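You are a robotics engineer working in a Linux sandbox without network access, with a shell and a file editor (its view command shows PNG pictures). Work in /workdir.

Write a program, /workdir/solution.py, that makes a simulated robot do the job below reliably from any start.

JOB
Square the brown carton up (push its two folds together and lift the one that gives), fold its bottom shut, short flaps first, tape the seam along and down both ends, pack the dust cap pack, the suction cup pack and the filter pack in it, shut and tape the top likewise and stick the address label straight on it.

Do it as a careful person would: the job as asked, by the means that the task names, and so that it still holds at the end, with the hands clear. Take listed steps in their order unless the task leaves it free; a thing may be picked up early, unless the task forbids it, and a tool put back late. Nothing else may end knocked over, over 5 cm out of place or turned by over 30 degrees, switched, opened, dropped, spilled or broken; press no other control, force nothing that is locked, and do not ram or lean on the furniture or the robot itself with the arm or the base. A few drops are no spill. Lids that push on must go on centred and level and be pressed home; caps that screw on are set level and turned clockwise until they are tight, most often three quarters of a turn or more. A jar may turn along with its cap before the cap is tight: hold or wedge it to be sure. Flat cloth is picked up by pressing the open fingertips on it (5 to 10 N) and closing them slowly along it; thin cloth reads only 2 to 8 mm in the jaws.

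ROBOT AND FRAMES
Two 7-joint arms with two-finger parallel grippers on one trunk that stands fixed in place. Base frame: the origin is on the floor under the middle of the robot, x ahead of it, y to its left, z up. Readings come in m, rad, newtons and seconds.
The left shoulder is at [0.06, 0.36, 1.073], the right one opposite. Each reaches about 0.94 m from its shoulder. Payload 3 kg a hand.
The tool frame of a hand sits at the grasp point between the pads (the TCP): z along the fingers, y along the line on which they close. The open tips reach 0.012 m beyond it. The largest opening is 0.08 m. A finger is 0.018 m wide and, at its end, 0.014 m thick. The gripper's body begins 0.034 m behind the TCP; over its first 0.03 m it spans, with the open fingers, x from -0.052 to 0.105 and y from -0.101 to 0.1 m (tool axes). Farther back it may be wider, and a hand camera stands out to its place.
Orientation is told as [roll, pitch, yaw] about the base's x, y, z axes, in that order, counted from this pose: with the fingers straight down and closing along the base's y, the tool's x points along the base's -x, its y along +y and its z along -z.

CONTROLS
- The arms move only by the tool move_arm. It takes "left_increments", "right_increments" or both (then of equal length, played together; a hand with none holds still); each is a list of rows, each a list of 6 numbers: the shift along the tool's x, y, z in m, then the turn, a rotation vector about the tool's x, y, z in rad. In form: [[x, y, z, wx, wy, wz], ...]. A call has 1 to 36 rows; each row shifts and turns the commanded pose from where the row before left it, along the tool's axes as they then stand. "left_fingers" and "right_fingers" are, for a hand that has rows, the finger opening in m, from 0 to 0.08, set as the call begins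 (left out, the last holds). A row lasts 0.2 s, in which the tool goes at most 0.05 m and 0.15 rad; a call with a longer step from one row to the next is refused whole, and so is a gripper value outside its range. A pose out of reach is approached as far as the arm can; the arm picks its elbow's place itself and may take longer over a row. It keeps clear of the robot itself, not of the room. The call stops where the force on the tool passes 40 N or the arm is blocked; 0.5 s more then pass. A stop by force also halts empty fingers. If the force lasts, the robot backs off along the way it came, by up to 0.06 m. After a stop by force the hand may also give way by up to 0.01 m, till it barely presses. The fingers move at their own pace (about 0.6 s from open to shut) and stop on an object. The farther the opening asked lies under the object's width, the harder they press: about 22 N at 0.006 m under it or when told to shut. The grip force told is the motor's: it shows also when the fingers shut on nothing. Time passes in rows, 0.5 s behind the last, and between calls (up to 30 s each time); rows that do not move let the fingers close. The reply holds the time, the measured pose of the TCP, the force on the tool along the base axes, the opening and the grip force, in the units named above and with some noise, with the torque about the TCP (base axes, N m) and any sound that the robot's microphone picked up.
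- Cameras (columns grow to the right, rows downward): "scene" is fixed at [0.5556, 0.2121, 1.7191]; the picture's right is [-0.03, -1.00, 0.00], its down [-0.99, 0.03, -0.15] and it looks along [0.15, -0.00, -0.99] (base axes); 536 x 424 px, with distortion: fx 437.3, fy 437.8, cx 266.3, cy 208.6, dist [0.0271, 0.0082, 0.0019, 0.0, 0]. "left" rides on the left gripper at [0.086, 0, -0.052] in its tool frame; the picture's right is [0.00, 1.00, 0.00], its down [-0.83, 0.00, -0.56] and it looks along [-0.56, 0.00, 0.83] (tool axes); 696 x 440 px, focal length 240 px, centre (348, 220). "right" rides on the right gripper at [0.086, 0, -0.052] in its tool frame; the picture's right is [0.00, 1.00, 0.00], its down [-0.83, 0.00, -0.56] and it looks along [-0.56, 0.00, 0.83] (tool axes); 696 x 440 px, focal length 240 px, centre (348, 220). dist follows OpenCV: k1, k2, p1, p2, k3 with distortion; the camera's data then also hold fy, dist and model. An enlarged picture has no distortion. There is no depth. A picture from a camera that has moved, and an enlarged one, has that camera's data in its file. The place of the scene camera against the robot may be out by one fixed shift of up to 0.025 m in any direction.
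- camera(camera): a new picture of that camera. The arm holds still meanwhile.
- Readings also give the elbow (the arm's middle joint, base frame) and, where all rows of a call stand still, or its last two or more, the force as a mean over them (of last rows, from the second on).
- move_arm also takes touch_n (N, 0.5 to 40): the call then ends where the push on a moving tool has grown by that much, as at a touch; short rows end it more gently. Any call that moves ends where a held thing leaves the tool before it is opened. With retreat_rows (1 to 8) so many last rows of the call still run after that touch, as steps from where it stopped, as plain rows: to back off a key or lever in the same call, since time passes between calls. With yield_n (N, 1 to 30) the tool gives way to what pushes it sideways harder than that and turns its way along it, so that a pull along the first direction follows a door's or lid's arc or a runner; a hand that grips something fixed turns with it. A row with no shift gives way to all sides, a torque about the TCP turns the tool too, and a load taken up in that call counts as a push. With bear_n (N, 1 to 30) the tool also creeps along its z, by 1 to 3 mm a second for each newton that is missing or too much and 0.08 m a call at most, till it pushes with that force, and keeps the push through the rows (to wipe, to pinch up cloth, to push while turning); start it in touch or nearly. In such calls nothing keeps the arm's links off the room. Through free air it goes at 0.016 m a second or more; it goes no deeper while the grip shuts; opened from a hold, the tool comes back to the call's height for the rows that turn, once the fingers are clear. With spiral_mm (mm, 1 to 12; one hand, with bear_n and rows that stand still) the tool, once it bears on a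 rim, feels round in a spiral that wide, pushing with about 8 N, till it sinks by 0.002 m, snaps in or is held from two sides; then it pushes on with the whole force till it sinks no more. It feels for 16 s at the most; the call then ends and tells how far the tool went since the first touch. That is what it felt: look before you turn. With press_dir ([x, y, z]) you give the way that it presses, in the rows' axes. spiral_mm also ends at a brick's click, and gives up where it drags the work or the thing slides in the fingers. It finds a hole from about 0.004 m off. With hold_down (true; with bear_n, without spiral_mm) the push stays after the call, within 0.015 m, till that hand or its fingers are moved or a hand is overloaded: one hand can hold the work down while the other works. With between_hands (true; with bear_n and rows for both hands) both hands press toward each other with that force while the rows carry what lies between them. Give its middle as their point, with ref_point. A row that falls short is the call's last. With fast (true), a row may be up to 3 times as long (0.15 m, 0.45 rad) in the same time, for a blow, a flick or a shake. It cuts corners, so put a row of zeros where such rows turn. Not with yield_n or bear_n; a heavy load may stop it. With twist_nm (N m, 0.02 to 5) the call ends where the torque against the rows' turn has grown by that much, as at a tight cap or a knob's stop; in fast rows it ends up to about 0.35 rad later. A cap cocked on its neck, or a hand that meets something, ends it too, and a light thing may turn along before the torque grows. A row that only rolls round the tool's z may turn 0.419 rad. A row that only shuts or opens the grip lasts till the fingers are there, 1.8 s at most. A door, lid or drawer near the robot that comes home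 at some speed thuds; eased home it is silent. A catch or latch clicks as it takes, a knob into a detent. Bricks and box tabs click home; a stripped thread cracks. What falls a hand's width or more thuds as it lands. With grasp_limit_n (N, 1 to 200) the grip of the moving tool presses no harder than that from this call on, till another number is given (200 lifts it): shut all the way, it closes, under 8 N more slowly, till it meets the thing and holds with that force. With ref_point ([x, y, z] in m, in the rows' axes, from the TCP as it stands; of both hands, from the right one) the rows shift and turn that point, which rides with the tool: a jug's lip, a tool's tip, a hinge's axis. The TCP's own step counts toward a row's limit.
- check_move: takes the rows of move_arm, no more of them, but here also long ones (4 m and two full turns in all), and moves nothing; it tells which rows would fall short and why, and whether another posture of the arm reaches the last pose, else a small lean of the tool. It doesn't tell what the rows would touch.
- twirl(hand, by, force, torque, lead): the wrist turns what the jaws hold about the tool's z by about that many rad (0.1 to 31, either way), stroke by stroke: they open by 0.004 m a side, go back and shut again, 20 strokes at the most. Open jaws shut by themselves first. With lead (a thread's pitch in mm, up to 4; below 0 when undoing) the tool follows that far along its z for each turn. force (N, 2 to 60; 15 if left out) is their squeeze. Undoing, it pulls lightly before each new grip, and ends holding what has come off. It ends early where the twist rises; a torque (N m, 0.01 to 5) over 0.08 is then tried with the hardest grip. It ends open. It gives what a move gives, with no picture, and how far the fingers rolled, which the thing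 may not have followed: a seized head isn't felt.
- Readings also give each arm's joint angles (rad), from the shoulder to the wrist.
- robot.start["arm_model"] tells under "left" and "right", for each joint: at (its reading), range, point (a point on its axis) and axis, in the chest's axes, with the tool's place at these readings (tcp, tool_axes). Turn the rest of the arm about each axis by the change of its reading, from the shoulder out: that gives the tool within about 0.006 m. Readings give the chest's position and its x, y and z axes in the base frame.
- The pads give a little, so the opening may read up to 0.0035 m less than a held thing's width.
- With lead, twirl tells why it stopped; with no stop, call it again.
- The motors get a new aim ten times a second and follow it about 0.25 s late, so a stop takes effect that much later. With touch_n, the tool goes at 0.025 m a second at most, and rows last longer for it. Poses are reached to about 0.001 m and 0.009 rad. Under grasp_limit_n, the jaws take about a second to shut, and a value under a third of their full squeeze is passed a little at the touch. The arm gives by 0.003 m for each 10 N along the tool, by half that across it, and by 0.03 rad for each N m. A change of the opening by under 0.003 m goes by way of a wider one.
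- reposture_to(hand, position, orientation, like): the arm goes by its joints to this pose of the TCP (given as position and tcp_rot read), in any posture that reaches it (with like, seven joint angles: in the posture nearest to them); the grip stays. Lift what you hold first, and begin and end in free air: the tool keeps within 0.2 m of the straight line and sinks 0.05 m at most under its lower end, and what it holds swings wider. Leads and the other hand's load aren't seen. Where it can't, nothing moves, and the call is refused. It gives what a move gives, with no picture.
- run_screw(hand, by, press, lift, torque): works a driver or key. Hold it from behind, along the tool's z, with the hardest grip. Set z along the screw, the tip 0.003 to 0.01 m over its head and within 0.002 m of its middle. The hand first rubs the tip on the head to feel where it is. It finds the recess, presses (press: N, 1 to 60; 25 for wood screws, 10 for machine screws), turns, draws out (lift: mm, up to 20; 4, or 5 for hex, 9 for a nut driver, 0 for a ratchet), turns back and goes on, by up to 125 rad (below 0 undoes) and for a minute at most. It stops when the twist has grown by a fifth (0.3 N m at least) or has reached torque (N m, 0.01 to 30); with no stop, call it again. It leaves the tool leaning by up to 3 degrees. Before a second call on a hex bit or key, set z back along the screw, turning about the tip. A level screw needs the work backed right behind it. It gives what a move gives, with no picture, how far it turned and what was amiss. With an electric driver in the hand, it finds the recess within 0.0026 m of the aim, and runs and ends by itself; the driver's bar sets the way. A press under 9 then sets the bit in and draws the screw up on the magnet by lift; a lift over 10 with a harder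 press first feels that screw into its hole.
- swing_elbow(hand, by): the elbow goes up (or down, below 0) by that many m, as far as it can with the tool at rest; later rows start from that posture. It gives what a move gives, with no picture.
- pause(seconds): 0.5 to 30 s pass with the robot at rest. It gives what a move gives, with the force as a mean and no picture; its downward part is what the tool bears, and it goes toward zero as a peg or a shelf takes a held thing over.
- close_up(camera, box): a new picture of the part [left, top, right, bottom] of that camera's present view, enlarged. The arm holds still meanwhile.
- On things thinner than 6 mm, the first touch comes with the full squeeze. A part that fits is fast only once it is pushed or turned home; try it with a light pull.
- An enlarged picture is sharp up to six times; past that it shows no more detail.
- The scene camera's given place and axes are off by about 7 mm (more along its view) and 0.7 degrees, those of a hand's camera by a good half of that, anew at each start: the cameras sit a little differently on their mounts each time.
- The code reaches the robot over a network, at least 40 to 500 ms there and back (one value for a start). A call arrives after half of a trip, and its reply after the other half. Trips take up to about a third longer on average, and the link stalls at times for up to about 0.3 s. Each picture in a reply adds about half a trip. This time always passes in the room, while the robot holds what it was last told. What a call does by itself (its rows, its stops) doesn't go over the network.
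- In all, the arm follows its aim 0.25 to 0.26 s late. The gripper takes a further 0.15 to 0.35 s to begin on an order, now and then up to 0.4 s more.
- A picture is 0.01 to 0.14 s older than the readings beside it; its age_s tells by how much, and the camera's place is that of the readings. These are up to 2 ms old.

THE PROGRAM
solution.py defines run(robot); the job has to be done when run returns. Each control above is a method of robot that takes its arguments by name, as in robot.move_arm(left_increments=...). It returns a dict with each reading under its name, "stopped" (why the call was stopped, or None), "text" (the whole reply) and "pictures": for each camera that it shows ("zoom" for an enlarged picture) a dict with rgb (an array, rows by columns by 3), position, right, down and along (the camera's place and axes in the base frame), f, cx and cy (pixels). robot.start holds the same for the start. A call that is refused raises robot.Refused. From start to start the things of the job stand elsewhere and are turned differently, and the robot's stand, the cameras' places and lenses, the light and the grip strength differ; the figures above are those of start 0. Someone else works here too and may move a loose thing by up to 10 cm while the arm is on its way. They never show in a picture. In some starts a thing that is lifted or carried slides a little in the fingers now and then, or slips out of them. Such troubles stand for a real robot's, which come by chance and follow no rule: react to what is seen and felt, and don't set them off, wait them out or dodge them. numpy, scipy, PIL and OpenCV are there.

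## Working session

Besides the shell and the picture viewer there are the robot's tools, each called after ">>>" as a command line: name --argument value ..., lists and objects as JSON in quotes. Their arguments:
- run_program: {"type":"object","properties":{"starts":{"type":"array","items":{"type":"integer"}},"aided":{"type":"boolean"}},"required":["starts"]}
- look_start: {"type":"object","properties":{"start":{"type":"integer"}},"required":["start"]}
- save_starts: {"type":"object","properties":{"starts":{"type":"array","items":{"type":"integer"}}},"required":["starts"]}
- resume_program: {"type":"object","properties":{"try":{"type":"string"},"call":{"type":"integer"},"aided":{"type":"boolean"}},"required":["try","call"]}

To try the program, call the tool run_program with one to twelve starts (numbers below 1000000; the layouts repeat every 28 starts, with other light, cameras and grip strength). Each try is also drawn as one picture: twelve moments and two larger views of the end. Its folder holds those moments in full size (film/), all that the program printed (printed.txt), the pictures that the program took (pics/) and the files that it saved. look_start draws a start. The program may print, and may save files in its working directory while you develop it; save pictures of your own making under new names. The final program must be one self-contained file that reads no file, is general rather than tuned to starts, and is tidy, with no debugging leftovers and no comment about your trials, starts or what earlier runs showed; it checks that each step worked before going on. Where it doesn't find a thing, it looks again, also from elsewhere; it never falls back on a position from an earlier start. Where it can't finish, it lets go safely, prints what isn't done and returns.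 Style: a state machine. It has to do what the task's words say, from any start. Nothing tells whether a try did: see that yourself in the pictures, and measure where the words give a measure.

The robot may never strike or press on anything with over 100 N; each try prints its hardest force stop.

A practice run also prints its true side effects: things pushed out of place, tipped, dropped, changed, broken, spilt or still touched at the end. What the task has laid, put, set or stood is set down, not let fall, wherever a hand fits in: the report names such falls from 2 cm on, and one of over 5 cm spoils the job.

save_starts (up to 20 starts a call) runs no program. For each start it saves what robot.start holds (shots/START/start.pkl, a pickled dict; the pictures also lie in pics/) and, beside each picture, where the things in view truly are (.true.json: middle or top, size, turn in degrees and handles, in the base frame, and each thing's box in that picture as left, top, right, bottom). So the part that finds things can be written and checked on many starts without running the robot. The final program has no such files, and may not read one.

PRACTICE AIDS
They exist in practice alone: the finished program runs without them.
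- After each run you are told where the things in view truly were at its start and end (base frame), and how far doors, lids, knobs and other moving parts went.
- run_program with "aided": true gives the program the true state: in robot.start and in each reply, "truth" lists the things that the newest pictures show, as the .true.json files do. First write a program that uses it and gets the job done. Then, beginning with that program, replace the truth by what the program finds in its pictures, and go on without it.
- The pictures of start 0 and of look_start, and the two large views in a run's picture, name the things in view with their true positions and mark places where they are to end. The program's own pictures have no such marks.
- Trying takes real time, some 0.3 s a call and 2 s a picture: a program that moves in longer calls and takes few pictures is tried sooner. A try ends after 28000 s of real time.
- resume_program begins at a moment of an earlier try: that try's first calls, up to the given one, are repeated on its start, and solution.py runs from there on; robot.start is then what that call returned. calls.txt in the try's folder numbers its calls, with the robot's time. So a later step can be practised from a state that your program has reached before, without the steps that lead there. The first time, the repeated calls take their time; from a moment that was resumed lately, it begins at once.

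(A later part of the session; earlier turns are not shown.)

>>> run_program --starts '[0,3,5,6,8,10,18,23]' --aided true

```text
start 0: the program ran to its end; ended at 228 s after 96 calls; force stops 0; side effects: none; picture: runs/077_start0/film.png
truly, at the start (base frame, m): brown carton middle [0.686, 0.379, 0.742], turned -57.0 degrees; dust cap pack middle [0.656, 0.03, 0.76], turned -29.0 degrees; brown carton inside top [0.65, 0.356, 0.818], turned -57.0 degrees; suction cup pack middle [0.898, 0.153, 0.758], turned -148.0 degrees; filter pack middle [0.612, -0.077, 0.756], turned 0.0 degrees; address label middle [0.841, -0.001, 0.815], turned -83.0 degrees; brown carton left bottom flap middle [0.598, 0.364, 0.748], turned to 0.0 degrees (shut 90.0, open 0.0); brown carton front bottom flap middle [0.613, 0.332, 0.742], turned to 0.0 degrees (shut 90.0, open 0.0); brown carton left wall middle [0.667, 0.409, 0.748], turned to 2.0 degrees (shut 90.0, open 0.0); brown carton right bottom flap middle [0.718, 0.179, 0.744], turned to -0.0 degrees (shut 90.0, open 0.0); brown carton back bottom flap middle [0.695, 0.206, 0.751], turned to 0.0 degrees (shut 90.0, open 0.0); brown carton left top flap middle [0.736, 0.454, 0.748], turned to 0.0 degrees (shut 90.0, open 0.0)
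truly, at the end (base frame, m): brown carton middle [0.633, 0.283, 0.853], turned -90.0 degrees; dust cap pack middle [0.58, -0.175, 0.76], turned 1.0 degrees; brown carton inside top [0.591, 0.206, 0.858], turned -90.0 degrees; suction cup pack middle [0.58, 0.809, 0.758], turned 180.0 degrees; filter pack middle [0.612, -0.077, 0.756], turned 0.0 degrees; address label middle [0.841, -0.001, 0.815], turned -83.0 degrees; brown carton left wall middle [0.633, 0.213, 0.965], turned to 86.2 degrees (shut 90.0, open 0.0); brown carton left top flap middle [0.716, 0.213, 0.965], turned to 0.0 degrees (shut 90.0, open 0.0); brown carton left bottom flap middle [0.551, 0.213, 0.965], turned to 0.0 degrees (shut 90.0, open 0.0); brown carton back wall middle [0.633, 0.129, 0.854], turned to 93.8 degrees (shut 90.0, open 0.0); brown carton front top flap middle [0.72, 0.283, 0.853], turned to 0.0 degrees (shut 90.0, open 0.0); brown carton front bottom flap middle [0.547, 0.283, 0.853], turned to 0.1 degrees (shut 90.0, open 0.0); brown carton back top flap middle [0.72, 0.129, 0.854], turned to -0.0 degrees (shut 90.0, open 0.0); brown carton back bottom flap middle [0.547, 0.129, 0.854], turned to 0.0 degrees (shut 90.0, open 0.0); label feeder middle [0.867, 0.002, 0.777], turned -83.0 degrees
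truly, parts that move: brown carton left bottom flap turns from 90 (shut) to 0 (open) degrees: 0 at the start, 0 to 0 on the way, 0 at the end; brown carton front bottom flap turns from 90 (shut) to 0 (open) degrees: 0 at the start, 0 to 0.1 on the way, 0.1 at the end; brown carton left wall turns from 90 (shut) to 0 (open) degrees: 2 at the start, 2 to 131.3 on the way, 86.2 at the end; brown carton right bottom flap turns from 90 (shut) to 0 (open) degrees: -0 at the start, -0 to 0.2 on the way, 0.2 at the end; brown carton back bottom flap turns from 90 (shut) to 0 (open) degrees: 0 at the start, 0 to 0 on the way, 0 at the end; brown carton left top flap turns from 90 (shut) to 0 (open) degrees: 0 at the start, 0 to 0 on the way, 0 at the end; brown carton front top flap turns from 90 (shut) to 0 (open) degrees: 0 at the start, 0 to 0.1 on the way, 0 at the end; brown carton back wall turns from 90 (shut) to 0 (open) degrees: 178 at the start, 48.7 to 178 on the way, 93.8 at the end
upend_carton 96

start 3: the program ran to its end; ended at 526 s after 181 calls; force stops 1, the hardest at 40 N; side effects: none; picture: runs/077_start3/film.png
truly, at the start (base frame, m): dust cap pack middle [0.608, 0.06, 0.76], turned -164.0 degrees; brown carton inside top [0.712, 0.36, 0.818], turned -91.0 degrees; suction cup pack middle [0.726, 0.033, 0.758], turned -123.0 degrees; filter pack middle [0.616, -0.065, 0.756], turned -125.0 degrees; address label middle [0.833, -0.049, 0.815], turned -90.0 degrees; label feeder middle [0.859, -0.049, 0.777], turned -90.0 degrees; brown carton front bottom flap middle [0.667, 0.361, 0.742], turned to 0.0 degrees (shut 90.0, open 0.0); brown carton left bottom flap middle [0.672, 0.396, 0.748], turned to 0.0 degrees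 (shut 90.0, open 0.0); brown carton back bottom flap middle [0.665, 0.211, 0.751], turned to 0.0 degrees (shut 90.0, open 0.0); brown carton right bottom flap middle [0.669, 0.176, 0.744], turned to -0.0 degrees (shut 90.0, open 0.0); brown carton left wall middle [0.754, 0.395, 0.748], turned to 2.0 degrees (shut 90.0, open 0.0); brown carton back wall middle [0.752, 0.21, 0.751], turned to 178.0 degrees (shut 90.0, open 0.0); brown carton right wall middle [0.751, 0.174, 0.744], turned to 2.0 degrees (shut 90.0, open 0.0)
truly, at the end (base frame, m): brown carton middle [0.582, 0.26, 0.864], turned -146.0 degrees; dust cap pack middle [0.58, -0.173, 0.76], turned 179.0 degrees; brown carton inside top [0.625, 0.196, 0.906], turned -146.0 degrees; suction cup pack middle [0.582, 0.811, 0.758], turned 90.0 degrees; filter pack middle [0.578, -0.069, 0.756], turned 180.0 degrees; brown carton right bottom flap middle [0.562, 0.152, 0.908], turned to 90.0 degrees (shut 90.0, open 0.0); brown carton back bottom flap middle [0.642, 0.161, 0.912], turned to 90.3 degrees (shut 90.0, open 0.0); brown carton right wall middle [0.53, 0.132, 0.864], turned to 87.6 degrees (shut 90.0, open 0.0); brown carton front bottom flap middle [0.604, 0.228, 0.912], turned to 90.2 degrees (shut 90.0, open 0.0); brown carton back wall middle [0.663, 0.129, 0.864], turned to 92.4 degrees (shut 90.0, open 0.0); brown carton left bottom flap middle [0.683, 0.237, 0.908], turned to 90.0 degrees (shut 90.0, open 0.0); brown carton right top flap middle [0.53, 0.133, 0.782], turned to 0.2 degrees (shut 90.0, open 0.0); brown carton left wall middle [0.716, 0.257, 0.864], turned to 87.6 degrees (shut 90.0, open 0.0); brown carton back top flap middle [0.662, 0.13, 0.778], turned to 1.8 degrees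 (shut 90.0, open 0.0); brown carton front top flap middle [0.583, 0.259, 0.778], turned to 1.6 degrees (shut 90.0, open 0.0); brown carton left top flap middle [0.716, 0.257, 0.782], turned to 0.0 degrees (shut 90.0, open 0.0)
truly, parts that move: brown carton front bottom flap turns from 90 (shut) to 0 (open) degrees: 0 at the start, 0 to 90.3 on the way, 90.2 at the end; brown carton left bottom flap turns from 90 (shut) to 0 (open) degrees: 0 at the start, 0 to 118.2 on the way, 90 at the end; brown carton back bottom flap turns from 90 (shut) to 0 (open) degrees: 0 at the start, 0 to 90.3 on the way, 90.3 at the end; brown carton right bottom flap turns from 90 (shut) to 0 (open) degrees: -0 at the start, -0 to 118.3 on the way, 90 at the end; brown carton left wall turns from 90 (shut) to 0 (open) degrees: 2 at the start, 2 to 130.8 on the way, 87.6 at the end; brown carton back wall turns from 90 (shut) to 0 (open) degrees: 178 at the start, 49.2 to 178 on the way, 92.4 at the end; brown carton right wall turns from 90 (shut) to 0 (open) degrees: 2 at the start, 2 to 91 on the way, 87.6 at the end; brown carton left top flap turns from 90 (shut) to 0 (open) degrees: 0 at the start, 0 to 0 on the way, 0 at the end
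tape_bottom 181

start 5: the program ran to its end; ended at 5 s after 6 calls; force stops 0; side effects: none; picture: runs/077_start5/film.png
truly, at the start (base frame, m): dust cap pack middle [0.695, 0.039, 0.76], turned 131.0 degrees; brown carton inside top [0.7, 0.398, 0.818], turned -107.0 degrees; suction cup pack middle [0.91, 0.203, 0.758], turned 164.0 degrees; filter pack middle [0.803, -0.082, 0.756], turned 179.0 degrees; address label middle [0.898, 0.046, 0.815], turned -69.0 degrees; brown carton right wall middle [0.685, 0.208, 0.744], turned to 2.0 degrees (shut 90.0, open 0.0); brown carton right bottom flap middle [0.606, 0.233, 0.744], turned to -0.0 degrees (shut 90.0, open 0.0); brown carton right top flap middle [0.763, 0.184, 0.744], turned to -0.0 degrees (shut 90.0, open 0.0); brown carton back wall middle [0.695, 0.242, 0.751], turned to 178.0 degrees (shut 90.0, open 0.0); brown carton back bottom flap middle [0.613, 0.268, 0.751], turned to 0.0 degrees (shut 90.0, open 0.0); brown carton back top flap middle [0.778, 0.216, 0.751], turned to 0.0 degrees (shut 90.0, open 0.0); brown carton front bottom flap middle [0.658, 0.411, 0.742], turned to 0.0 degrees (shut 90.0, open 0.0); brown carton left bottom flap middle [0.672, 0.443, 0.748], turned to 0.0 degrees (shut 90.0, open 0.0); label feeder middle [0.922, 0.055, 0.777], turned -69.0 degrees
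truly, at the end (base frame, m): dust cap pack middle [0.695, 0.039, 0.76], turned 131.0 degrees; brown carton inside top [0.7, 0.398, 0.818], turned -107.0 degrees; suction cup pack middle [0.91, 0.203, 0.758], turned 164.0 degrees; filter pack middle [0.803, -0.082, 0.756], turned 179.0 degrees; address label middle [0.898, 0.046, 0.815], turned -69.0 degrees; brown carton left bottom flap middle [0.672, 0.443, 0.748], turned to 0.0 degrees (shut 90.0, open 0.0); brown carton front bottom flap middle [0.658, 0.411, 0.742], turned to 0.0 degrees (shut 90.0, open 0.0); brown carton left wall middle [0.75, 0.418, 0.748], turned to 2.0 degrees (shut 90.0, open 0.0); brown carton back bottom flap middle [0.613, 0.268, 0.751], turned to 0.0 degrees (shut 90.0, open 0.0); brown carton right wall middle [0.685, 0.208, 0.744], turned to 2.0 degrees (shut 90.0, open 0.0); brown carton right bottom flap middle [0.606, 0.233, 0.744], turned to -0.0 degrees (shut 90.0, open 0.0); brown carton back wall middle [0.695, 0.242, 0.751], turned to 178.0 degrees (shut 90.0, open 0.0); brown carton right top flap middle [0.763, 0.184, 0.744], turned to -0.0 degrees (shut 90.0, open 0.0); brown carton left top flap middle [0.829, 0.394, 0.748], turned to 0.0 degrees (shut 90.0, open 0.0); brown carton back top flap middle [0.778, 0.216, 0.751], turned to 0.0 degrees (shut 90.0, open 0.0); brown carton front top flap middle [0.822, 0.359, 0.742], turned to 0.0 degrees (shut 90.0, open 0.0)
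truly, parts that move: brown carton right wall turns from 90 (shut) to 0 (open) degrees: 2 at the start, 2 to 2 on the way, 2 at the end; brown carton right bottom flap turns from 90 (shut) to 0 (open) degrees: -0 at the start, -0 to -0 on the way, -0 at the end; brown carton right top flap turns from 90 (shut) to 0 (open) degrees: -0 at the start, -0 to -0 on the way, -0 at the end; brown carton back wall turns from 90 (shut) to 0 (open) degrees: 178 at the start, 178 to 178 on the way, 178 at the end; brown carton back bottom flap turns from 90 (shut) to 0 (open) degrees: 0 at the start, 0 to 0 on the way, 0 at the end; brown carton back top flap turns from 90 (shut) to 0 (open) degrees: 0 at the start, 0 to 0 on the way, 0 at the end; brown carton front bottom flap turns from 90 (shut) to 0 (open) degrees: 0 at the start, 0 to 0 on the way, 0 at the end; brown carton left bottom flap turns from 90 (shut) to 0 (open) degrees: 0 at the start, 0 to 0 on the way, 0 at the end
survey 6

start 6: the program ran to its end; ended at 440 s after 180 calls; force stops 1, the hardest at 40 N; side effects: none; picture: runs/077_start6/film.png
truly, at the start (base frame, m): dust cap pack middle [0.804, -0.121, 0.76], turned 115.0 degrees; brown carton inside top [0.607, 0.323, 0.818], turned -89.0 degrees; suction cup pack middle [0.892, 0.175, 0.758], turned -130.0 degrees; filter pack middle [0.685, 0.004, 0.756], turned 23.0 degrees; address label middle [0.863, 0.02, 0.815], turned -84.0 degrees; brown carton left bottom flap middle [0.567, 0.357, 0.748], turned to 0.0 degrees (shut 90.0, open 0.0); brown carton front bottom flap middle [0.563, 0.322, 0.742], turned to 0.0 degrees (shut 90.0, open 0.0); brown carton left wall middle [0.649, 0.358, 0.748], turned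 to 2.0 degrees (shut 90.0, open 0.0); brown carton back bottom flap middle [0.565, 0.172, 0.751], turned to 0.0 degrees (shut 90.0, open 0.0); label feeder middle [0.889, 0.023, 0.777], turned -84.0 degrees; brown carton right wall middle [0.652, 0.138, 0.744], turned to 2.0 degrees (shut 90.0, open 0.0); brown carton right bottom flap middle [0.57, 0.137, 0.744], turned to -0.0 degrees (shut 90.0, open 0.0); brown carton right top flap middle [0.735, 0.139, 0.744], turned to -0.0 degrees (shut 90.0, open 0.0); brown carton back wall middle [0.652, 0.173, 0.751], turned to 178.0 degrees (shut 90.0, open 0.0); brown carton left top flap middle [0.731, 0.36, 0.748], turned to 0.0 degrees (shut 90.0, open 0.0); brown carton back top flap middle [0.738, 0.175, 0.751], turned to 0.0 degrees (shut 90.0, open 0.0)
truly, at the end (base frame, m): brown carton middle [0.575, 0.256, 0.864], turned -147.0 degrees; dust cap pack middle [0.804, -0.121, 0.76], turned 115.0 degrees; brown carton inside top [0.616, 0.192, 0.906], turned -147.0 degrees; suction cup pack middle [0.576, -0.158, 0.758], turned 180.0 degrees; filter pack middle [0.579, -0.07, 0.756], turned 0.0 degrees; address label middle [0.863, 0.02, 0.815], turned -84.0 degrees; brown carton right bottom flap middle [0.554, 0.151, 0.908], turned to 90.0 degrees (shut 90.0, open 0.0); brown carton back bottom flap middle [0.637, 0.159, 0.912], turned to 90.3 degrees (shut 90.0, open 0.0); brown carton right wall middle [0.522, 0.13, 0.864], turned to 89.6 degrees (shut 90.0, open 0.0); brown carton back wall middle [0.658, 0.127, 0.864], turned to 90.4 degrees (shut 90.0, open 0.0); brown carton front bottom flap middle [0.595, 0.224, 0.912], turned to 90.2 degrees (shut 90.0, open 0.0); brown carton left bottom flap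 middle [0.678, 0.232, 0.908], turned to 90.0 degrees (shut 90.0, open 0.0); brown carton left wall middle [0.71, 0.252, 0.864], turned to 89.6 degrees (shut 90.0, open 0.0); brown carton right top flap middle [0.522, 0.131, 0.782], turned to 0.2 degrees (shut 90.0, open 0.0); brown carton back top flap middle [0.657, 0.128, 0.778], turned to 1.7 degrees (shut 90.0, open 0.0); brown carton front top flap middle [0.575, 0.255, 0.778], turned to 1.4 degrees (shut 90.0, open 0.0)
truly, parts that move: brown carton left bottom flap turns from 90 (shut) to 0 (open) degrees: 0 at the start, 0 to 129.9 on the way, 90 at the end; brown carton front bottom flap turns from 90 (shut) to 0 (open) degrees: 0 at the start, 0 to 90.3 on the way, 90.2 at the end; brown carton left wall turns from 90 (shut) to 0 (open) degrees: 2 at the start, 2 to 133.6 on the way, 89.6 at the end; brown carton back bottom flap turns from 90 (shut) to 0 (open) degrees: 0 at the start, 0 to 90.3 on the way, 90.3 at the end; brown carton right wall turns from 90 (shut) to 0 (open) degrees: 2 at the start, 2 to 91.5 on the way, 89.6 at the end; brown carton right bottom flap turns from 90 (shut) to 0 (open) degrees: -0 at the start, -0 to 115.6 on the way, 90 at the end; brown carton right top flap turns from 90 (shut) to 0 (open) degrees: -0 at the start, -0 to 0.3 on the way, 0.2 at the end; brown carton back wall turns from 90 (shut) to 0 (open) degrees: 178 at the start, 46.4 to 178 on the way, 90.4 at the end
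tape_bottom 180

start 8: the program ran to its end; ended at 59 s after 26 calls; force stops 0; side effects: none; picture: runs/077_start8/film.png
truly, at the start (base frame, m): dust cap pack middle [0.679, 0.056, 0.76], turned -109.0 degrees; brown carton inside top [0.675, 0.412, 0.818], turned -70.0 degrees; suction cup pack middle [0.779, 0.084, 0.758], turned 122.0 degrees; filter pack middle [0.683, -0.067, 0.756], turned 144.0 degrees; address label middle [0.912, 0.062, 0.815], turned -85.0 degrees; brown carton left bottom flap middle [0.625, 0.431, 0.748], turned to 0.0 degrees (shut 90.0, open 0.0); brown carton front bottom flap middle [0.634, 0.397, 0.742], turned to 0.0 degrees (shut 90.0, open 0.0); brown carton left wall middle [0.703, 0.459, 0.748], turned to 2.0 degrees (shut 90.0, open 0.0); brown carton back bottom flap middle [0.685, 0.256, 0.751], turned to 0.0 degrees (shut 90.0, open 0.0); brown carton left top flap middle [0.78, 0.487, 0.748], turned to 0.0 degrees (shut 90.0, open 0.0); brown carton back wall middle [0.766, 0.285, 0.751], turned to 178.0 degrees (shut 90.0, open 0.0)
truly, at the end (base frame, m): dust cap pack middle [0.63, 0.809, 0.76], turned 180.0 degrees; brown carton inside top [0.675, 0.411, 0.822], turned -70.0 degrees; suction cup pack middle [0.773, 0.138, 0.762], turned 116.0 degrees; filter pack middle [0.683, -0.067, 0.756], turned 144.0 degrees; address label middle [0.912, 0.062, 0.815], turned -85.0 degrees; brown carton back wall middle [0.766, 0.287, 0.749], turned to 178.0 degrees (shut 90.0, open 0.0); brown carton back bottom flap middle [0.685, 0.257, 0.749], turned to 0.3 degrees (shut 90.0, open 0.0); brown carton right bottom flap middle [0.7, 0.226, 0.742], turned to 0.1 degrees (shut 90.0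, open 0.0); brown carton back top flap middle [0.847, 0.316, 0.749], turned to 0.0 degrees (shut 90.0, open 0.0); brown carton front bottom flap middle [0.633, 0.398, 0.746], turned to 0.0 degrees (shut 90.0, open 0.0); brown carton front top flap middle [0.795, 0.457, 0.746], turned to -0.0 degrees (shut 90.0, open 0.0); brown carton left wall middle [0.702, 0.46, 0.753], turned to 2.0 degrees (shut 90.0, open 0.0); brown carton left bottom flap middle [0.625, 0.432, 0.753], turned to 0.1 degrees (shut 90.0, open 0.0); brown carton left top flap middle [0.779, 0.489, 0.753], turned to 0.0 degrees (shut 90.0, open 0.0); label feeder middle [0.938, 0.064, 0.777], turned -85.0 degrees; carton leaflet middle [1.155, 0.322, 0.873], turned -89.0 degrees
truly, parts that move: brown carton left bottom flap turns from 90 (shut) to 0 (open) degrees: 0 at the start, 0 to 0.1 on the way, 0.1 at the end; brown carton front bottom flap turns from 90 (shut) to 0 (open) degrees: 0 at the start, 0 to 0 on the way, 0 at the end; brown carton left wall turns from 90 (shut) to 0 (open) degrees: 2 at the start, 2 to 2 on the way, 2 at the end; brown carton back bottom flap turns from 90 (shut) to 0 (open) degrees: 0 at the start, 0 to 0.3 on the way, 0.3 at the end; brown carton left top flap turns from 90 (shut) to 0 (open) degrees: 0 at the start, 0 to 0 on the way, 0 at the end; brown carton back wall turns from 90 (shut) to 0 (open) degrees: 178 at the start, 178 to 178 on the way, 178 at the end; brown carton front top flap turns from 90 (shut) to 0 (open) degrees: 0 at the start, 0 to 0 on the way, -0 at the end; brown carton back top flap turns from 90 (shut) to 0 (open) degrees: 0 at the start, 0 to 0 on the way, 0 at the end
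align_carton 26

start 10: the program ran to its end; ended at 418 s after 159 calls; force stops 1, the hardest at 40 N; side effects: none; picture: runs/077_start10/film.png
truly, at the start (base frame, m): dust cap pack middle [0.645, 0.002, 0.76], turned -34.0 degrees; brown carton inside top [0.602, 0.356, 0.818], turned -89.0 degrees; suction cup pack middle [0.82, -0.082, 0.758], turned 80.0 degrees; filter pack middle [0.662, -0.128, 0.756], turned 153.0 degrees; address label middle [0.866, 0.04, 0.815], turned -85.0 degrees; brown carton left bottom flap middle [0.561, 0.391, 0.748], turned to 0.0 degrees (shut 90.0, open 0.0); brown carton left wall middle [0.644, 0.392, 0.748], turned to 2.0 degrees (shut 90.0, open 0.0); brown carton front bottom flap middle [0.558, 0.356, 0.742], turned to 0.0 degrees (shut 90.0, open 0.0); brown carton left top flap middle [0.726, 0.393, 0.748], turned to 0.0 degrees (shut 90.0, open 0.0); brown carton front top flap middle [0.73, 0.358, 0.742], turned to 0.0 degrees (shut 90.0, open 0.0); brown carton back bottom flap middle [0.56, 0.206, 0.751], turned to 0.0 degrees (shut 90.0, open 0.0); brown carton back wall middle [0.646, 0.207, 0.751], turned to 178.0 degrees (shut 90.0, open 0.0); brown carton right bottom flap middle [0.564, 0.171, 0.744], turned to -0.0 degrees (shut 90.0, open 0.0); brown carton right wall middle [0.647, 0.172, 0.744], turned to 2.0 degrees (shut 90.0, open 0.0); brown carton back top flap middle [0.732, 0.208, 0.751], turned to 0.0 degrees (shut 90.0, open 0.0); brown carton right top flap middle [0.729, 0.173, 0.744], turned to -0.0 degrees (shut 90.0, open 0.0)
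truly, at the end (base frame, m): brown carton middle [0.593, 0.262, 0.864], turned -148.0 degrees; dust cap pack middle [0.58, 0.81, 0.76], turned 0.0 degrees; brown carton inside top [0.633, 0.197, 0.906], turned -148.0 degrees; filter pack middle [0.662, -0.128, 0.756], turned 153.0 degrees; address label middle [0.866, 0.04, 0.815], turned -85.0 degrees; brown carton right bottom flap middle [0.569, 0.155, 0.908], turned to 90.0 degrees (shut 90.0, open 0.0); brown carton right wall middle [0.536, 0.136, 0.864], turned to 87.6 degrees (shut 90.0, open 0.0); brown carton back bottom flap middle [0.649, 0.161, 0.912], turned to 90.3 degrees (shut 90.0, open 0.0); brown carton front bottom flap middle [0.613, 0.229, 0.912], turned to 90.3 degrees (shut 90.0, open 0.0); brown carton back wall middle [0.669, 0.128, 0.864], turned to 92.4 degrees (shut 90.0, open 0.0); brown carton left bottom flap middle [0.693, 0.235, 0.908], turned to 90.0 degrees (shut 90.0, open 0.0); brown carton right top flap middle [0.536, 0.136, 0.782], turned to 0.1 degrees (shut 90.0, open 0.0); brown carton left wall middle [0.726, 0.254, 0.864], turned to 87.6 degrees (shut 90.0, open 0.0); brown carton back top flap middle [0.668, 0.129, 0.778], turned to 1.3 degrees (shut 90.0, open 0.0); brown carton front top flap middle [0.594, 0.261, 0.778], turned to 1.5 degrees (shut 90.0, open 0.0); brown carton left top flap middle [0.726, 0.254, 0.782], turned to 0.0 degrees (shut 90.0, open 0.0)
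truly, parts that move: brown carton left bottom flap turns from 90 (shut) to 0 (open) degrees: 0 at the start, 0 to 115.7 on the way, 90 at the end; brown carton left wall turns from 90 (shut) to 0 (open) degrees: 2 at the start, 2 to 134.9 on the way, 87.6 at the end; brown carton front bottom flap turns from 90 (shut) to 0 (open) degrees: 0 at the start, -0.1 to 90.3 on the way, 90.3 at the end; brown carton left top flap turns from 90 (shut) to 0 (open) degrees: 0 at the start, 0 to 0 on the way, 0 at the end; brown carton front top flap turns from 90 (shut) to 0 (open) degrees: 0 at the start, -0.1 to 7.9 on the way, 1.5 at the end; brown carton back bottom flap turns from 90 (shut) to 0 (open) degrees: 0 at the start, 0 to 90.3 on the way, 90.3 at the end; brown carton back wall turns from 90 (shut) to 0 (open) degrees: 178 at the start, 45.1 to 178 on the way, 92.4 at the end; brown carton right bottom flap turns from 90 (shut) to 0 (open) degrees: -0 at the start, -0 to 128.6 on the way, 90 at the end
tape_bottom 159

start 18: the program ran to its end; ended at 359 s after 153 calls; force stops 0; side effects: spares carton back bottom is still touched; spares carton front bottom is still touched; tape gun is still touched; picture: runs/077_start18/film.png
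truly, at the start (base frame, m): dust cap pack middle [0.575, 0.001, 0.76], turned 89.0 degrees; brown carton inside top [0.678, 0.38, 0.818], turned -90.0 degrees; suction cup pack middle [0.767, 0.038, 0.758], turned 76.0 degrees; filter pack middle [0.789, -0.132, 0.756], turned -27.0 degrees; address label middle [0.855, -0.005, 0.815], turned -90.0 degrees; brown carton back bottom flap middle [0.634, 0.23, 0.751], turned to 0.0 degrees (shut 90.0, open 0.0); brown carton front bottom flap middle [0.634, 0.38, 0.742], turned to 0.0 degrees (shut 90.0, open 0.0); brown carton left bottom flap middle [0.638, 0.415, 0.748], turned to 0.0 degrees (shut 90.0, open 0.0); brown carton right bottom flap middle [0.638, 0.195, 0.744], turned to -0.0 degrees (shut 90.0, open 0.0); brown carton back wall middle [0.72, 0.23, 0.751], turned to 178.0 degrees (shut 90.0, open 0.0); brown carton left wall middle [0.72, 0.415, 0.748], turned to 2.0 degrees (shut 90.0, open 0.0); brown carton right wall middle [0.72, 0.194, 0.744], turned to 2.0 degrees (shut 90.0, open 0.0); label feeder middle [0.881, -0.005, 0.777], turned -90.0 degrees; brown carton back top flap middle [0.806, 0.23, 0.751], turned to 0.0 degrees (shut 90.0, open 0.0); brown carton front top flap middle [0.806, 0.38, 0.742], turned to 0.0 degrees (shut 90.0, open 0.0); brown carton left top flap middle [0.803, 0.415, 0.748], turned to 0.0 degrees (shut 90.0, open 0.0)
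truly, at the end (base frame, m): brown carton middle [0.581, 0.259, 0.864], turned -148.0 degrees; dust cap pack middle [0.579, -0.07, 0.76], turned 0.0 degrees; brown carton inside top [0.622, 0.194, 0.906], turned -148.0 degrees; suction cup pack middle [0.581, -0.163, 0.758], turned 0.0 degrees; filter pack middle [0.789, -0.132, 0.756], turned -27.0 degrees; address label middle [0.855, -0.005, 0.815], turned -90.0 degrees; brown carton left bottom flap middle [0.682, 0.233, 0.908], turned to 90.0 degrees (shut 90.0, open 0.0); brown carton back bottom flap middle [0.64, 0.16, 0.912], turned to 90.3 degrees (shut 90.0, open 0.0); red tape gun middle [0.396, 0.049, 0.983], turned 32.0 degrees; brown carton front bottom flap middle [0.602, 0.227, 0.912], turned to 90.3 degrees (shut 90.0, open 0.0); brown carton left wall middle [0.715, 0.253, 0.864], turned to 88.5 degrees (shut 90.0, open 0.0); brown carton back wall middle [0.66, 0.127, 0.864], turned to 91.5 degrees (shut 90.0, open 0.0); brown carton right bottom flap middle [0.559, 0.153, 0.908], turned to 90.0 degrees (shut 90.0, open 0.0); brown carton left top flap middle [0.715, 0.253, 0.781], turned to 0.0 degrees (shut 90.0, open 0.0); brown carton right wall middle [0.526, 0.133, 0.864], turned to 88.5 degrees (shut 90.0, open 0.0); brown carton front top flap middle [0.583, 0.256, 0.778], turned to 5.8 degrees (shut 90.0, open 0.0)
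truly, parts that move: brown carton back bottom flap turns from 90 (shut) to 0 (open) degrees: 0 at the start, 0 to 90.3 on the way, 90.3 at the end; brown carton front bottom flap turns from 90 (shut) to 0 (open) degrees: 0 at the start, 0 to 90.3 on the way, 90.3 at the end; brown carton left bottom flap turns from 90 (shut) to 0 (open) degrees: 0 at the start, 0 to 121.5 on the way, 90 at the end; brown carton right bottom flap turns from 90 (shut) to 0 (open) degrees: -0 at the start, -0 to 118.3 on the way, 90 at the end; brown carton back wall turns from 90 (shut) to 0 (open) degrees: 178 at the start, 47.6 to 178 on the way, 91.5 at the end; brown carton left wall turns from 90 (shut) to 0 (open) degrees: 2 at the start, 2 to 132.4 on the way, 88.5 at the end; brown carton right wall turns from 90 (shut) to 0 (open) degrees: 2 at the start, 2 to 91.1 on the way, 88.5 at the end; brown carton back top flap turns from 90 (shut) to 0 (open) degrees: 0 at the start, -0.4 to 6 on the way, -0.2 at the end
tape_bottom 153

start 23: the program ran to its end; ended at 358 s after 130 calls; force stops 0; side effects: spares carton back bottom is still touched; spares carton front bottom is still touched; tape gun is still touched; picture: runs/077_start23/film.png
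truly, at the start (base frame, m): dust cap pack middle [0.655, -0.074, 0.76], turned 82.0 degrees; brown carton inside top [0.622, 0.31, 0.818], turned -94.0 degrees; suction cup pack middle [0.864, -0.116, 0.758], turned -101.0 degrees; filter pack middle [0.785, -0.115, 0.756], turned 81.0 degrees; address label middle [0.818, 0.03, 0.815], turned -105.0 degrees; brown carton left bottom flap middle [0.584, 0.348, 0.748], turned to 0.0 degrees (shut 90.0, open 0.0); brown carton front bottom flap middle [0.578, 0.313, 0.742], turned to 0.0 degrees (shut 90.0, open 0.0); brown carton left wall middle [0.666, 0.343, 0.748], turned to 2.0 degrees (shut 90.0, open 0.0); brown carton back bottom flap middle [0.569, 0.164, 0.751], turned to 0.0 degrees (shut 90.0, open 0.0); brown carton right bottom flap middle [0.57, 0.128, 0.744], turned to -0.0 degrees (shut 90.0, open 0.0); brown carton back wall middle [0.655, 0.158, 0.751], turned to 178.0 degrees (shut 90.0, open 0.0); brown carton left top flap middle [0.748, 0.338, 0.748], turned to 0.0 degrees (shut 90.0, open 0.0); brown carton front top flap middle [0.75, 0.303, 0.742], turned to 0.0 degrees (shut 90.0, open 0.0); brown carton right wall middle [0.653, 0.123, 0.744], turned to 2.0 degrees (shut 90.0, open 0.0); brown carton back top flap middle [0.741, 0.153, 0.751], turned to 0.0 degrees (shut 90.0, open 0.0); brown carton right top flap middle [0.735, 0.118, 0.744], turned to -0.0 degrees (shut 90.0, open 0.0)
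truly, at the end (base frame, m): brown carton middle [0.581, 0.263, 0.864], turned -147.0 degrees; dust cap pack middle [0.582, -0.071, 0.76], turned 0.0 degrees; brown carton inside top [0.623, 0.199, 0.906], turned -147.0 degrees; suction cup pack middle [0.864, -0.116, 0.758], turned -101.0 degrees; filter pack middle [0.785, -0.115, 0.756], turned 81.0 degrees; address label middle [0.818, 0.03, 0.815], turned -105.0 degrees; brown carton left bottom flap middle [0.683, 0.238, 0.908], turned to 90.0 degrees (shut 90.0, open 0.0); brown carton back bottom flap middle [0.641, 0.165, 0.912], turned to 90.3 degrees (shut 90.0, open 0.0); red tape gun middle [0.398, 0.048, 0.983], turned 24.0 degrees; brown carton front bottom flap middle [0.602, 0.231, 0.912], turned to 90.3 degrees (shut 90.0, open 0.0); brown carton left wall middle [0.716, 0.258, 0.864], turned to 88.8 degrees (shut 90.0, open 0.0); brown carton back wall middle [0.662, 0.132, 0.864], turned to 91.2 degrees (shut 90.0, open 0.0); brown carton right bottom flap middle [0.56, 0.158, 0.908], turned to 90.0 degrees (shut 90.0, open 0.0); brown carton left top flap middle [0.716, 0.258, 0.781], turned to 0.0 degrees (shut 90.0, open 0.0); brown carton right wall middle [0.528, 0.137, 0.864], turned to 88.8 degrees (shut 90.0, open 0.0); brown carton front top flap middle [0.583, 0.26, 0.778], turned to 5.7 degrees (shut 90.0, open 0.0)
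truly, parts that move: brown carton left bottom flap turns from 90 (shut) to 0 (open) degrees: 0 at the start, 0 to 118.1 on the way, 90 at the end; brown carton front bottom flap turns from 90 (shut) to 0 (open) degrees: 0 at the start, 0 to 90.3 on the way, 90.3 at the end; brown carton left wall turns from 90 (shut) to 0 (open) degrees: 2 at the start, 2 to 132.3 on the way, 88.8 at the end; brown carton back bottom flap turns from 90 (shut) to 0 (open) degrees: 0 at the start, 0 to 90.3 on the way, 90.3 at the end; brown carton right bottom flap turns from 90 (shut) to 0 (open) degrees: -0 at the start, -0 to 119.2 on the way, 90 at the end; brown carton back wall turns from 90 (shut) to 0 (open) degrees: 178 at the start, 47.7 to 178 on the way, 91.2 at the end; brown carton left top flap turns from 90 (shut) to 0 (open) degrees: 0 at the start, 0 to 0 on the way, 0 at the end; brown carton front top flap turns from 90 (shut) to 0 (open) degrees: 0 at the start, -0.6 to 6.2 on the way, 5.7 at the end
tape_bottom 130
```

```bash
cd /workdir; for s in 0 5 8 18 23; do echo "--- $s"; tail -7 runs/077_start$s/log.txt | cut -c1-250; done; for s in 3 6 10; do echo "--- $s"; sed -n '/tape_bottom/,$p' runs/077_start$s/log.txt | cut -c1-200; done
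```

```text
--- 0
    s.dump('carton',{h:s.view(h,corners(guess.hull,0.03)) for h in hands},guess=guess); m,y=true_carton(s); c=Carton(m,y,guess.stance)
                                                                                            ~~~~~~~~~~~^^^
  File "/workdir/dev/dv.py", line 9, in true_carton
    if abs(l[2]-r[2])<.1: return (l+r)/2,wrap(bearing(l-r),0,180)
                ~^^^
TypeError: 'NoneType' object is not subscriptable
calls 96 real 308
--- 5
    s.flat=s.true_flat(); s.label=s.true_label(); s.gun=s.true_gun(); s.packs={n:s.true_pack(n) for n in PACKS}
                                                        ~~~~~~~~~~^^
  File "/workdir/dev/dv.py", line 78, in true_gun
    t=s.truth['red tape gun']; return Block(t['centre'],t['yaw'],GUN)
      ~~~~~~~^^^^^^^^^^^^^^^^
KeyError: 'red tape gun'
calls 6 real 7
--- 8
#23 grip suction cup pack L[0.779 0.085 0.773] F[0.1 0.  2.3] T[-0.05, 0.0, -0.01] g0.0491
#25 STOP stopped in row 8 (left hand): the held thing left the tool; the commanded pose is now the measured one
   #25 heard: thud
TROUBLE stopped in row 8 (left hand): the held thing left the tool; the commanded pose is now the measured one []
#25 at L[0.767 0.262 0.91 ] F[ 0.   2.8 -0.1] T[-0.15, -0.02, -0.08] g0.0159 R[ 0.449 -0.399  1.101] F[-0.8  1.3  0.9] T[-0.07, -0.07, -0.01] g0.08
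lw=2
calls 26 real 79
--- 18
carton [0.621 0.194 0.864] 32.2 off [-4.5  3.   0.5] bbf=90 fbf=90 ftf=6 lbf=90 lw=88 rbf=90
hold [-0.035  0.018  0.009] [ 0.055  0.    -0.019] 107 0.0223
#152 left hand  (row 15: joint 5 at its end (1 is at the shoulder); short by 0.015 m and 0.035 rad)
TROUBLE a pose was out of reach ['left hand out of reach, approached as far as the arm can: row 15 (row 15: joint 5 at its end (1 is at the shoulder); short by 0.015 m and 0.035 rad)']
#152 at L[0.392 0.045 1.023] F[ 0.7 -0.4 -3.7] T[-0.03, 0.03, -0.01] g0.0223 R[0.667 0.214 0.928] F[-2.7 -3.7 12.5] T[-0.03, 0.09, 0.03] g0.0498
bbf=90 fbf=90 ftf=6 lbf=90 lw=88 rbf=90
calls 153 real 513
--- 23
carton [0.621 0.198 0.864] 32.6 off [-4.5  6.5  0.5] bbf=90 btf=5 fbf=90 ftf=6 lbf=90 lw=89 rbf=90
hold [-0.033  0.017  0.003] [ 0.059 -0.    -0.01 ] 98 0.022
#129 left hand  (row 13: joint 5 at its end (1 is at the shoulder); short by 0.022 m and 0.052 rad)
TROUBLE a pose was out of reach ['left hand out of reach, approached as far as the arm can: row 13 (row 13: joint 5 at its end (1 is at the shoulder); short by 0.022 m and 0.052 rad)']
#129 at L[0.392 0.046 1.021] F[ 0.7 -0.1 -4.4] T[-0.04, 0.08, -0.03] g0.022 R[0.667 0.215 0.928] F[ 1.4 -0.1 12.3] T[0.02, 0.09, 0.04] g0.05
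bbf=90 btf=5 fbf=90 ftf=6 lbf=90 lw=89 rbf=90
calls 130 real 479
--- 3
== #135 tape_bottom t=385 real=479
carton [0.623 0.199 0.864] 32.2 off [-2.   7.5  0.5] bbf=90 fbf=90 ftf=8 lbf=90 lw=88 rbf=90
hold [-0.037  0.017 -0.   ] [ 0.057  0.    -0.   ] 90 0.022
#150 [-128.   -1.  -54.] -44 [-6.2 -0.1  0.2] 0.86 0.022 [ 2. -1. 12.]
#151 [-127.    0.   -6.] -45 [-6.1 -0.3 -0.6] 0.87 0.022 [ 4. -1. 12.]  rip, rip
#152 [-121.   -1.    7.] -41 [-3.   0.8  2.8] 0.24 0.022 [ 2. -1. 13.]  rip
#153 [-109.    1.   13.] -29 [-0.3  0.2  4.7] -0.4 0.022 [ 0. -2. 14.]
#154 [-98.  -1.  13.] -16 [-0.4 -0.1  8.6] -0.64 0.022 [ 0.  0. 13.]
#155 [-86.  -1.  13.] -4 [-0.7 -0.1 10.2] -0.34 0.022 [-1. -1. 15.]  rip
#160 [-32.   1.  14.] 8 [-1.3  0.2 11. ] 0.02 0.022 [-0. -1. 15.]  rip, rip, rip
#161 [39. -1. 14.] 15 [-0.6 -0.2  9. ] 0.13 0.022 [ 0. -1. 15.]  rip, rip, rip
#162 [107.   0.  13.] 32 [-0.7 -0.3  7.9] 0.32 0.022 [ 1. -0. 14.]  rip, rip, rip, rip
#163 [120.   1.  10.] 41 [ 2.9 -0.   3.7] -0.31 0.022 [ 0. -1. 14.]
#164 [126.  -0.   1.] 51 [ 5.1 -0.   4. ] -0.61 0.022 [-1. -1. 14.]  rip
#165 [123.  -1. -12.] 59 [6.8 0.5 0.7] -1.01 0.022 [-3. -1. 15.]
#166 [122.  -0. -30.] 60 [ 7.5 -0.1  0.7] -1.13 0.022 [-3.  0. 14.]  rip
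#167 [121.   1. -55.] 60 [ 7.7 -0.1  0.3] -1.06 0.0224 [-3.  0. 13.]  rip
#168 [120.  -2. -51.] 49 [1.  0.4 0.4] -0.6 0.0224 [-2.  0. 16.]
   #169 heard: snap
#169 [120.  -0. -54.] 42 [ 2.4 -0.1  0.8] -0.63 0.0224 [-2.  1. 14.]  snap
hold [-0.038  0.018  0.002] [ 0.055 -0.     0.002] 0 0.0219
#177 gun down L[0.703 0.644 0.769] F[ 1.1  0.6 -3.4] T[-0.1, 0.22, -0.02] g0.0219
#180 STOP stopped in row 22 (left hand): the force on the tool passed its limit at 40 N (the readings are from after the stop); the commanded pose is now the measured one
TROUBLE stopped in row 22 (left hand): the force on the tool passed its limit at 40 N (the readings are from after the stop); the commanded pose is now the measured one []
#180 at L[0.504 0.121 1.035] F[ 0.8  1.5 -0.9] T[-0.09, 0.05, -0.04] g0.0799 R[0.656 0.072 1.048] F[ 0.   0.3 -1.2] T[0.06, 0.08, -0.02] g0.0498
bbf=90 btf=2 fbf=90 ftf=2 lbf=90 lw=88 rbf=90
calls 181 real 730
--- 6
== #134 tape_bottom t=320 real=436
carton [0.616 0.193 0.864] 32.8 off [-8.5  0.5  0.5] bbf=90 btf=2 fbf=90 ftf=7 lbf=90 lw=90 rbf=90
hold [-0.036  0.017 -0.002] [ 0.058  0.    -0.002] 90 0.0219
#149 [-126.   -2.  -54.] -44 [-5.3 -0.1  0.3] 0.72 0.0219 [ 1. -0. 12.]
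#150 [-125.   -0.   -6.] -45 [-6.5  1.1 -0.6] 0.84 0.0219 [ 2. -1. 12.]  rip, rip
#151 [-117.    0.    7.] -41 [-1.6 -0.1  1.2] 0.13 0.0219 [ 0.  0. 12.]  rip
#152 [-106.    1.   11.] -29 [-0.  -0.3  3.7] -0.32 0.022 [ 0. -0. 13.]
#153 [-96.  -0.  10.] -15 [-0.2 -0.4  7.9] -0.54 0.022 [ 1.  1. 12.]
#154 [-85.  -1.  10.] -5 [-2.5  2.6  9.5] -0.72 0.0223 [-2. -1. 14.]  rip
#159 [-31.  -1.  11.] 9 [-0.9  0.4 10.1] 0.02 0.0221 [-0.  0. 13.]  rip, rip, rip
#160 [38. -1. 11.] 16 [ 0.6 -1.8  8. ] 0.12 0.0221 [ 0. -0. 14.]  rip, rip, rip, rip
#161 [113.   1.  10.] 31 [ 3.3 -0.4  4.3] -0.37 0.0221 [-0. -1. 14.]  rip, rip, rip
#162 [119.  -1.   5.] 43 [ 1.9 -0.1  3.6] -0.14 0.0221 [ 0. -1. 14.]
#163 [125.   1.  -9.] 51 [ 4.1 -0.1  0.4] -0.8 0.0221 [-1. -1. 14.]  rip
#164 [120.   0. -19.] 60 [ 6.6 -0.1  1.1] -0.99 0.0227 [-3.  0. 13.]  rip
#165 [119.  -0. -29.] 60 [ 6.5 -0.5  0.5] -1.0 0.0227 [-3.  0. 15.]
#166 [119.   0. -55.] 60 [ 5.7 -0.1  0. ] -0.92 0.0228 [-3.  0. 14.]  rip
#167 [118.  -1. -52.] 49 [1.3 0.2 0.6] -0.56 0.0228 [-2.  0. 15.]
   #168 heard: snap
#168 [118.  -0. -54.] 42 [ 2.8 -0.4  0.8] -0.63 0.0228 [-2. -1. 14.]  snap
hold [-0.036  0.017 -0.001] [ 0.058  0.    -0.003] 1 0.0219
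#176 gun down L[0.715 0.608 0.767] F[-1.1  0.  -3.4] T[-0.06, 0.27, 0.01] g0.0219
#179 STOP stopped in row 22 (left hand): the force on the tool passed its limit at 40 N (the readings are from after the stop); the commanded pose is now the measured one
TROUBLE stopped in row 22 (left hand): the force on the tool passed its limit at 40 N (the readings are from after the stop); the commanded pose is now the measured one []
#179 at L[0.498 0.113 1.045] F[-0.8  0.9  0.3] T[0.0, -0.01, -0.03] g0.0798 R[0.66  0.075 1.051] F[-0.2  0.8 -0.2] T[-0.04, -0.02, 0.0] g0.0502
bbf=90 btf=2 fbf=90 lbf=90 lw=90 rbf=90
calls 180 real 685
--- 10
== #113 tape_bottom t=291 real=368
carton [0.629 0.199 0.864] 31.3 off [2.5 9.  0.5] bbf=90 btf=-2 fbf=90 ftf=8 lbf=90 lw=87 rbf=90
hold [-0.037  0.018 -0.002] [ 0.057  0.    -0.001] 90 0.022
#128 [-127.   -1.  -56.] -44 [-5.1  0.2  0.5] 0.66 0.022 [ 1. -1. 12.]
#129 [-126.    1.   -7.] -45 [-7.4  0.3 -0.2] 0.8 0.022 [ 3. -2. 13.]  rip, rip
#130 [-121.   -1.    7.] -41 [-2.4  0.5  2.1] 0.23 0.0221 [ 2. -2. 14.]  rip
#131 [-110.    1.   13.] -29 [-0.2  0.1  3.8] -0.39 0.0221 [ 1. -1. 14.]
#132 [-100.   -0.   11.] -15 [-1.   0.8  8.3] -0.54 0.0225 [-3. -2. 15.]
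#133 [-85.   0.  11.] -5 [-2.9  2.6 10.8] -0.59 0.0226 [-2. -2. 13.]  rip
#138 [-33.   0.  13.] 9 [-0.4 -0.5  8.8] -0.06 0.0217 [ 0. -1. 14.]  rip, rip, rip
#139 [39. -0. 13.] 16 [0.3 0.2 7.1] 0.11 0.0217 [ 0. -1. 14.]  rip, rip, rip
#140 [105.   0.  13.] 32 [-2.2 -0.1  7.7] 0.46 0.0217 [-1. -1. 14.]  rip, rip, rip, rip
#141 [117.   2.  12.] 41 [1.8 0.1 3.9] -0.15 0.0217 [-1. -1. 14.]
#142 [124.  -1.   4.] 51 [ 4.8 -0.   5.6] -0.25 0.0217 [-1.  0. 14.]
#143 [125.  -0. -10.] 59 [7.1 0.2 0.5] -1.04 0.0221 [-2.  0. 15.]  rip
#144 [125.   0. -31.] 60 [6.7 1.1 0.3] -1.01 0.0221 [-3.  0. 15.]  rip
#145 [124.  -0. -55.] 60 [ 7.1 -0.2  0.9] -1.05 0.0222 [-3.  0. 14.]  rip
#146 [124.  -1. -52.] 49 [ 0.5 -0.1  0.3] -0.56 0.0222 [-4. -0. 14.]
   #147 heard: snap
#147 [125.   0. -55.] 42 [ 2.7 -0.2  0.6] -0.55 0.0222 [-2. -0. 14.]  snap
hold [-0.037  0.018  0.002] [ 0.056  0.001 -0.007] 6 0.0217
#155 gun down L[0.682 0.634 0.767] F[ 0.1 -0.4 -2.7] T[-0.1, 0.06, -0.01] g0.0217
#158 STOP stopped in row 22 (left hand): the force on the tool passed its limit at 40 N (the readings are from after the stop); the commanded pose is now the measured one
TROUBLE stopped in row 22 (left hand): the force on the tool passed its limit at 40 N (the readings are from after the stop); the commanded pose is now the measured one []
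#158 at L[0.504 0.126 1.02 ] F[-0.3  0.3  0.1] T[-0.02, -0.01, 0.02] g0.0798 R[0.653 0.073 1.058] F[-0.2  0.8 -0.7] T[-0.05, -0.01, 0.0] g0.0505
bbf=90 fbf=90 lbf=90 lw=88 rbf=90
calls 159 real 620
```

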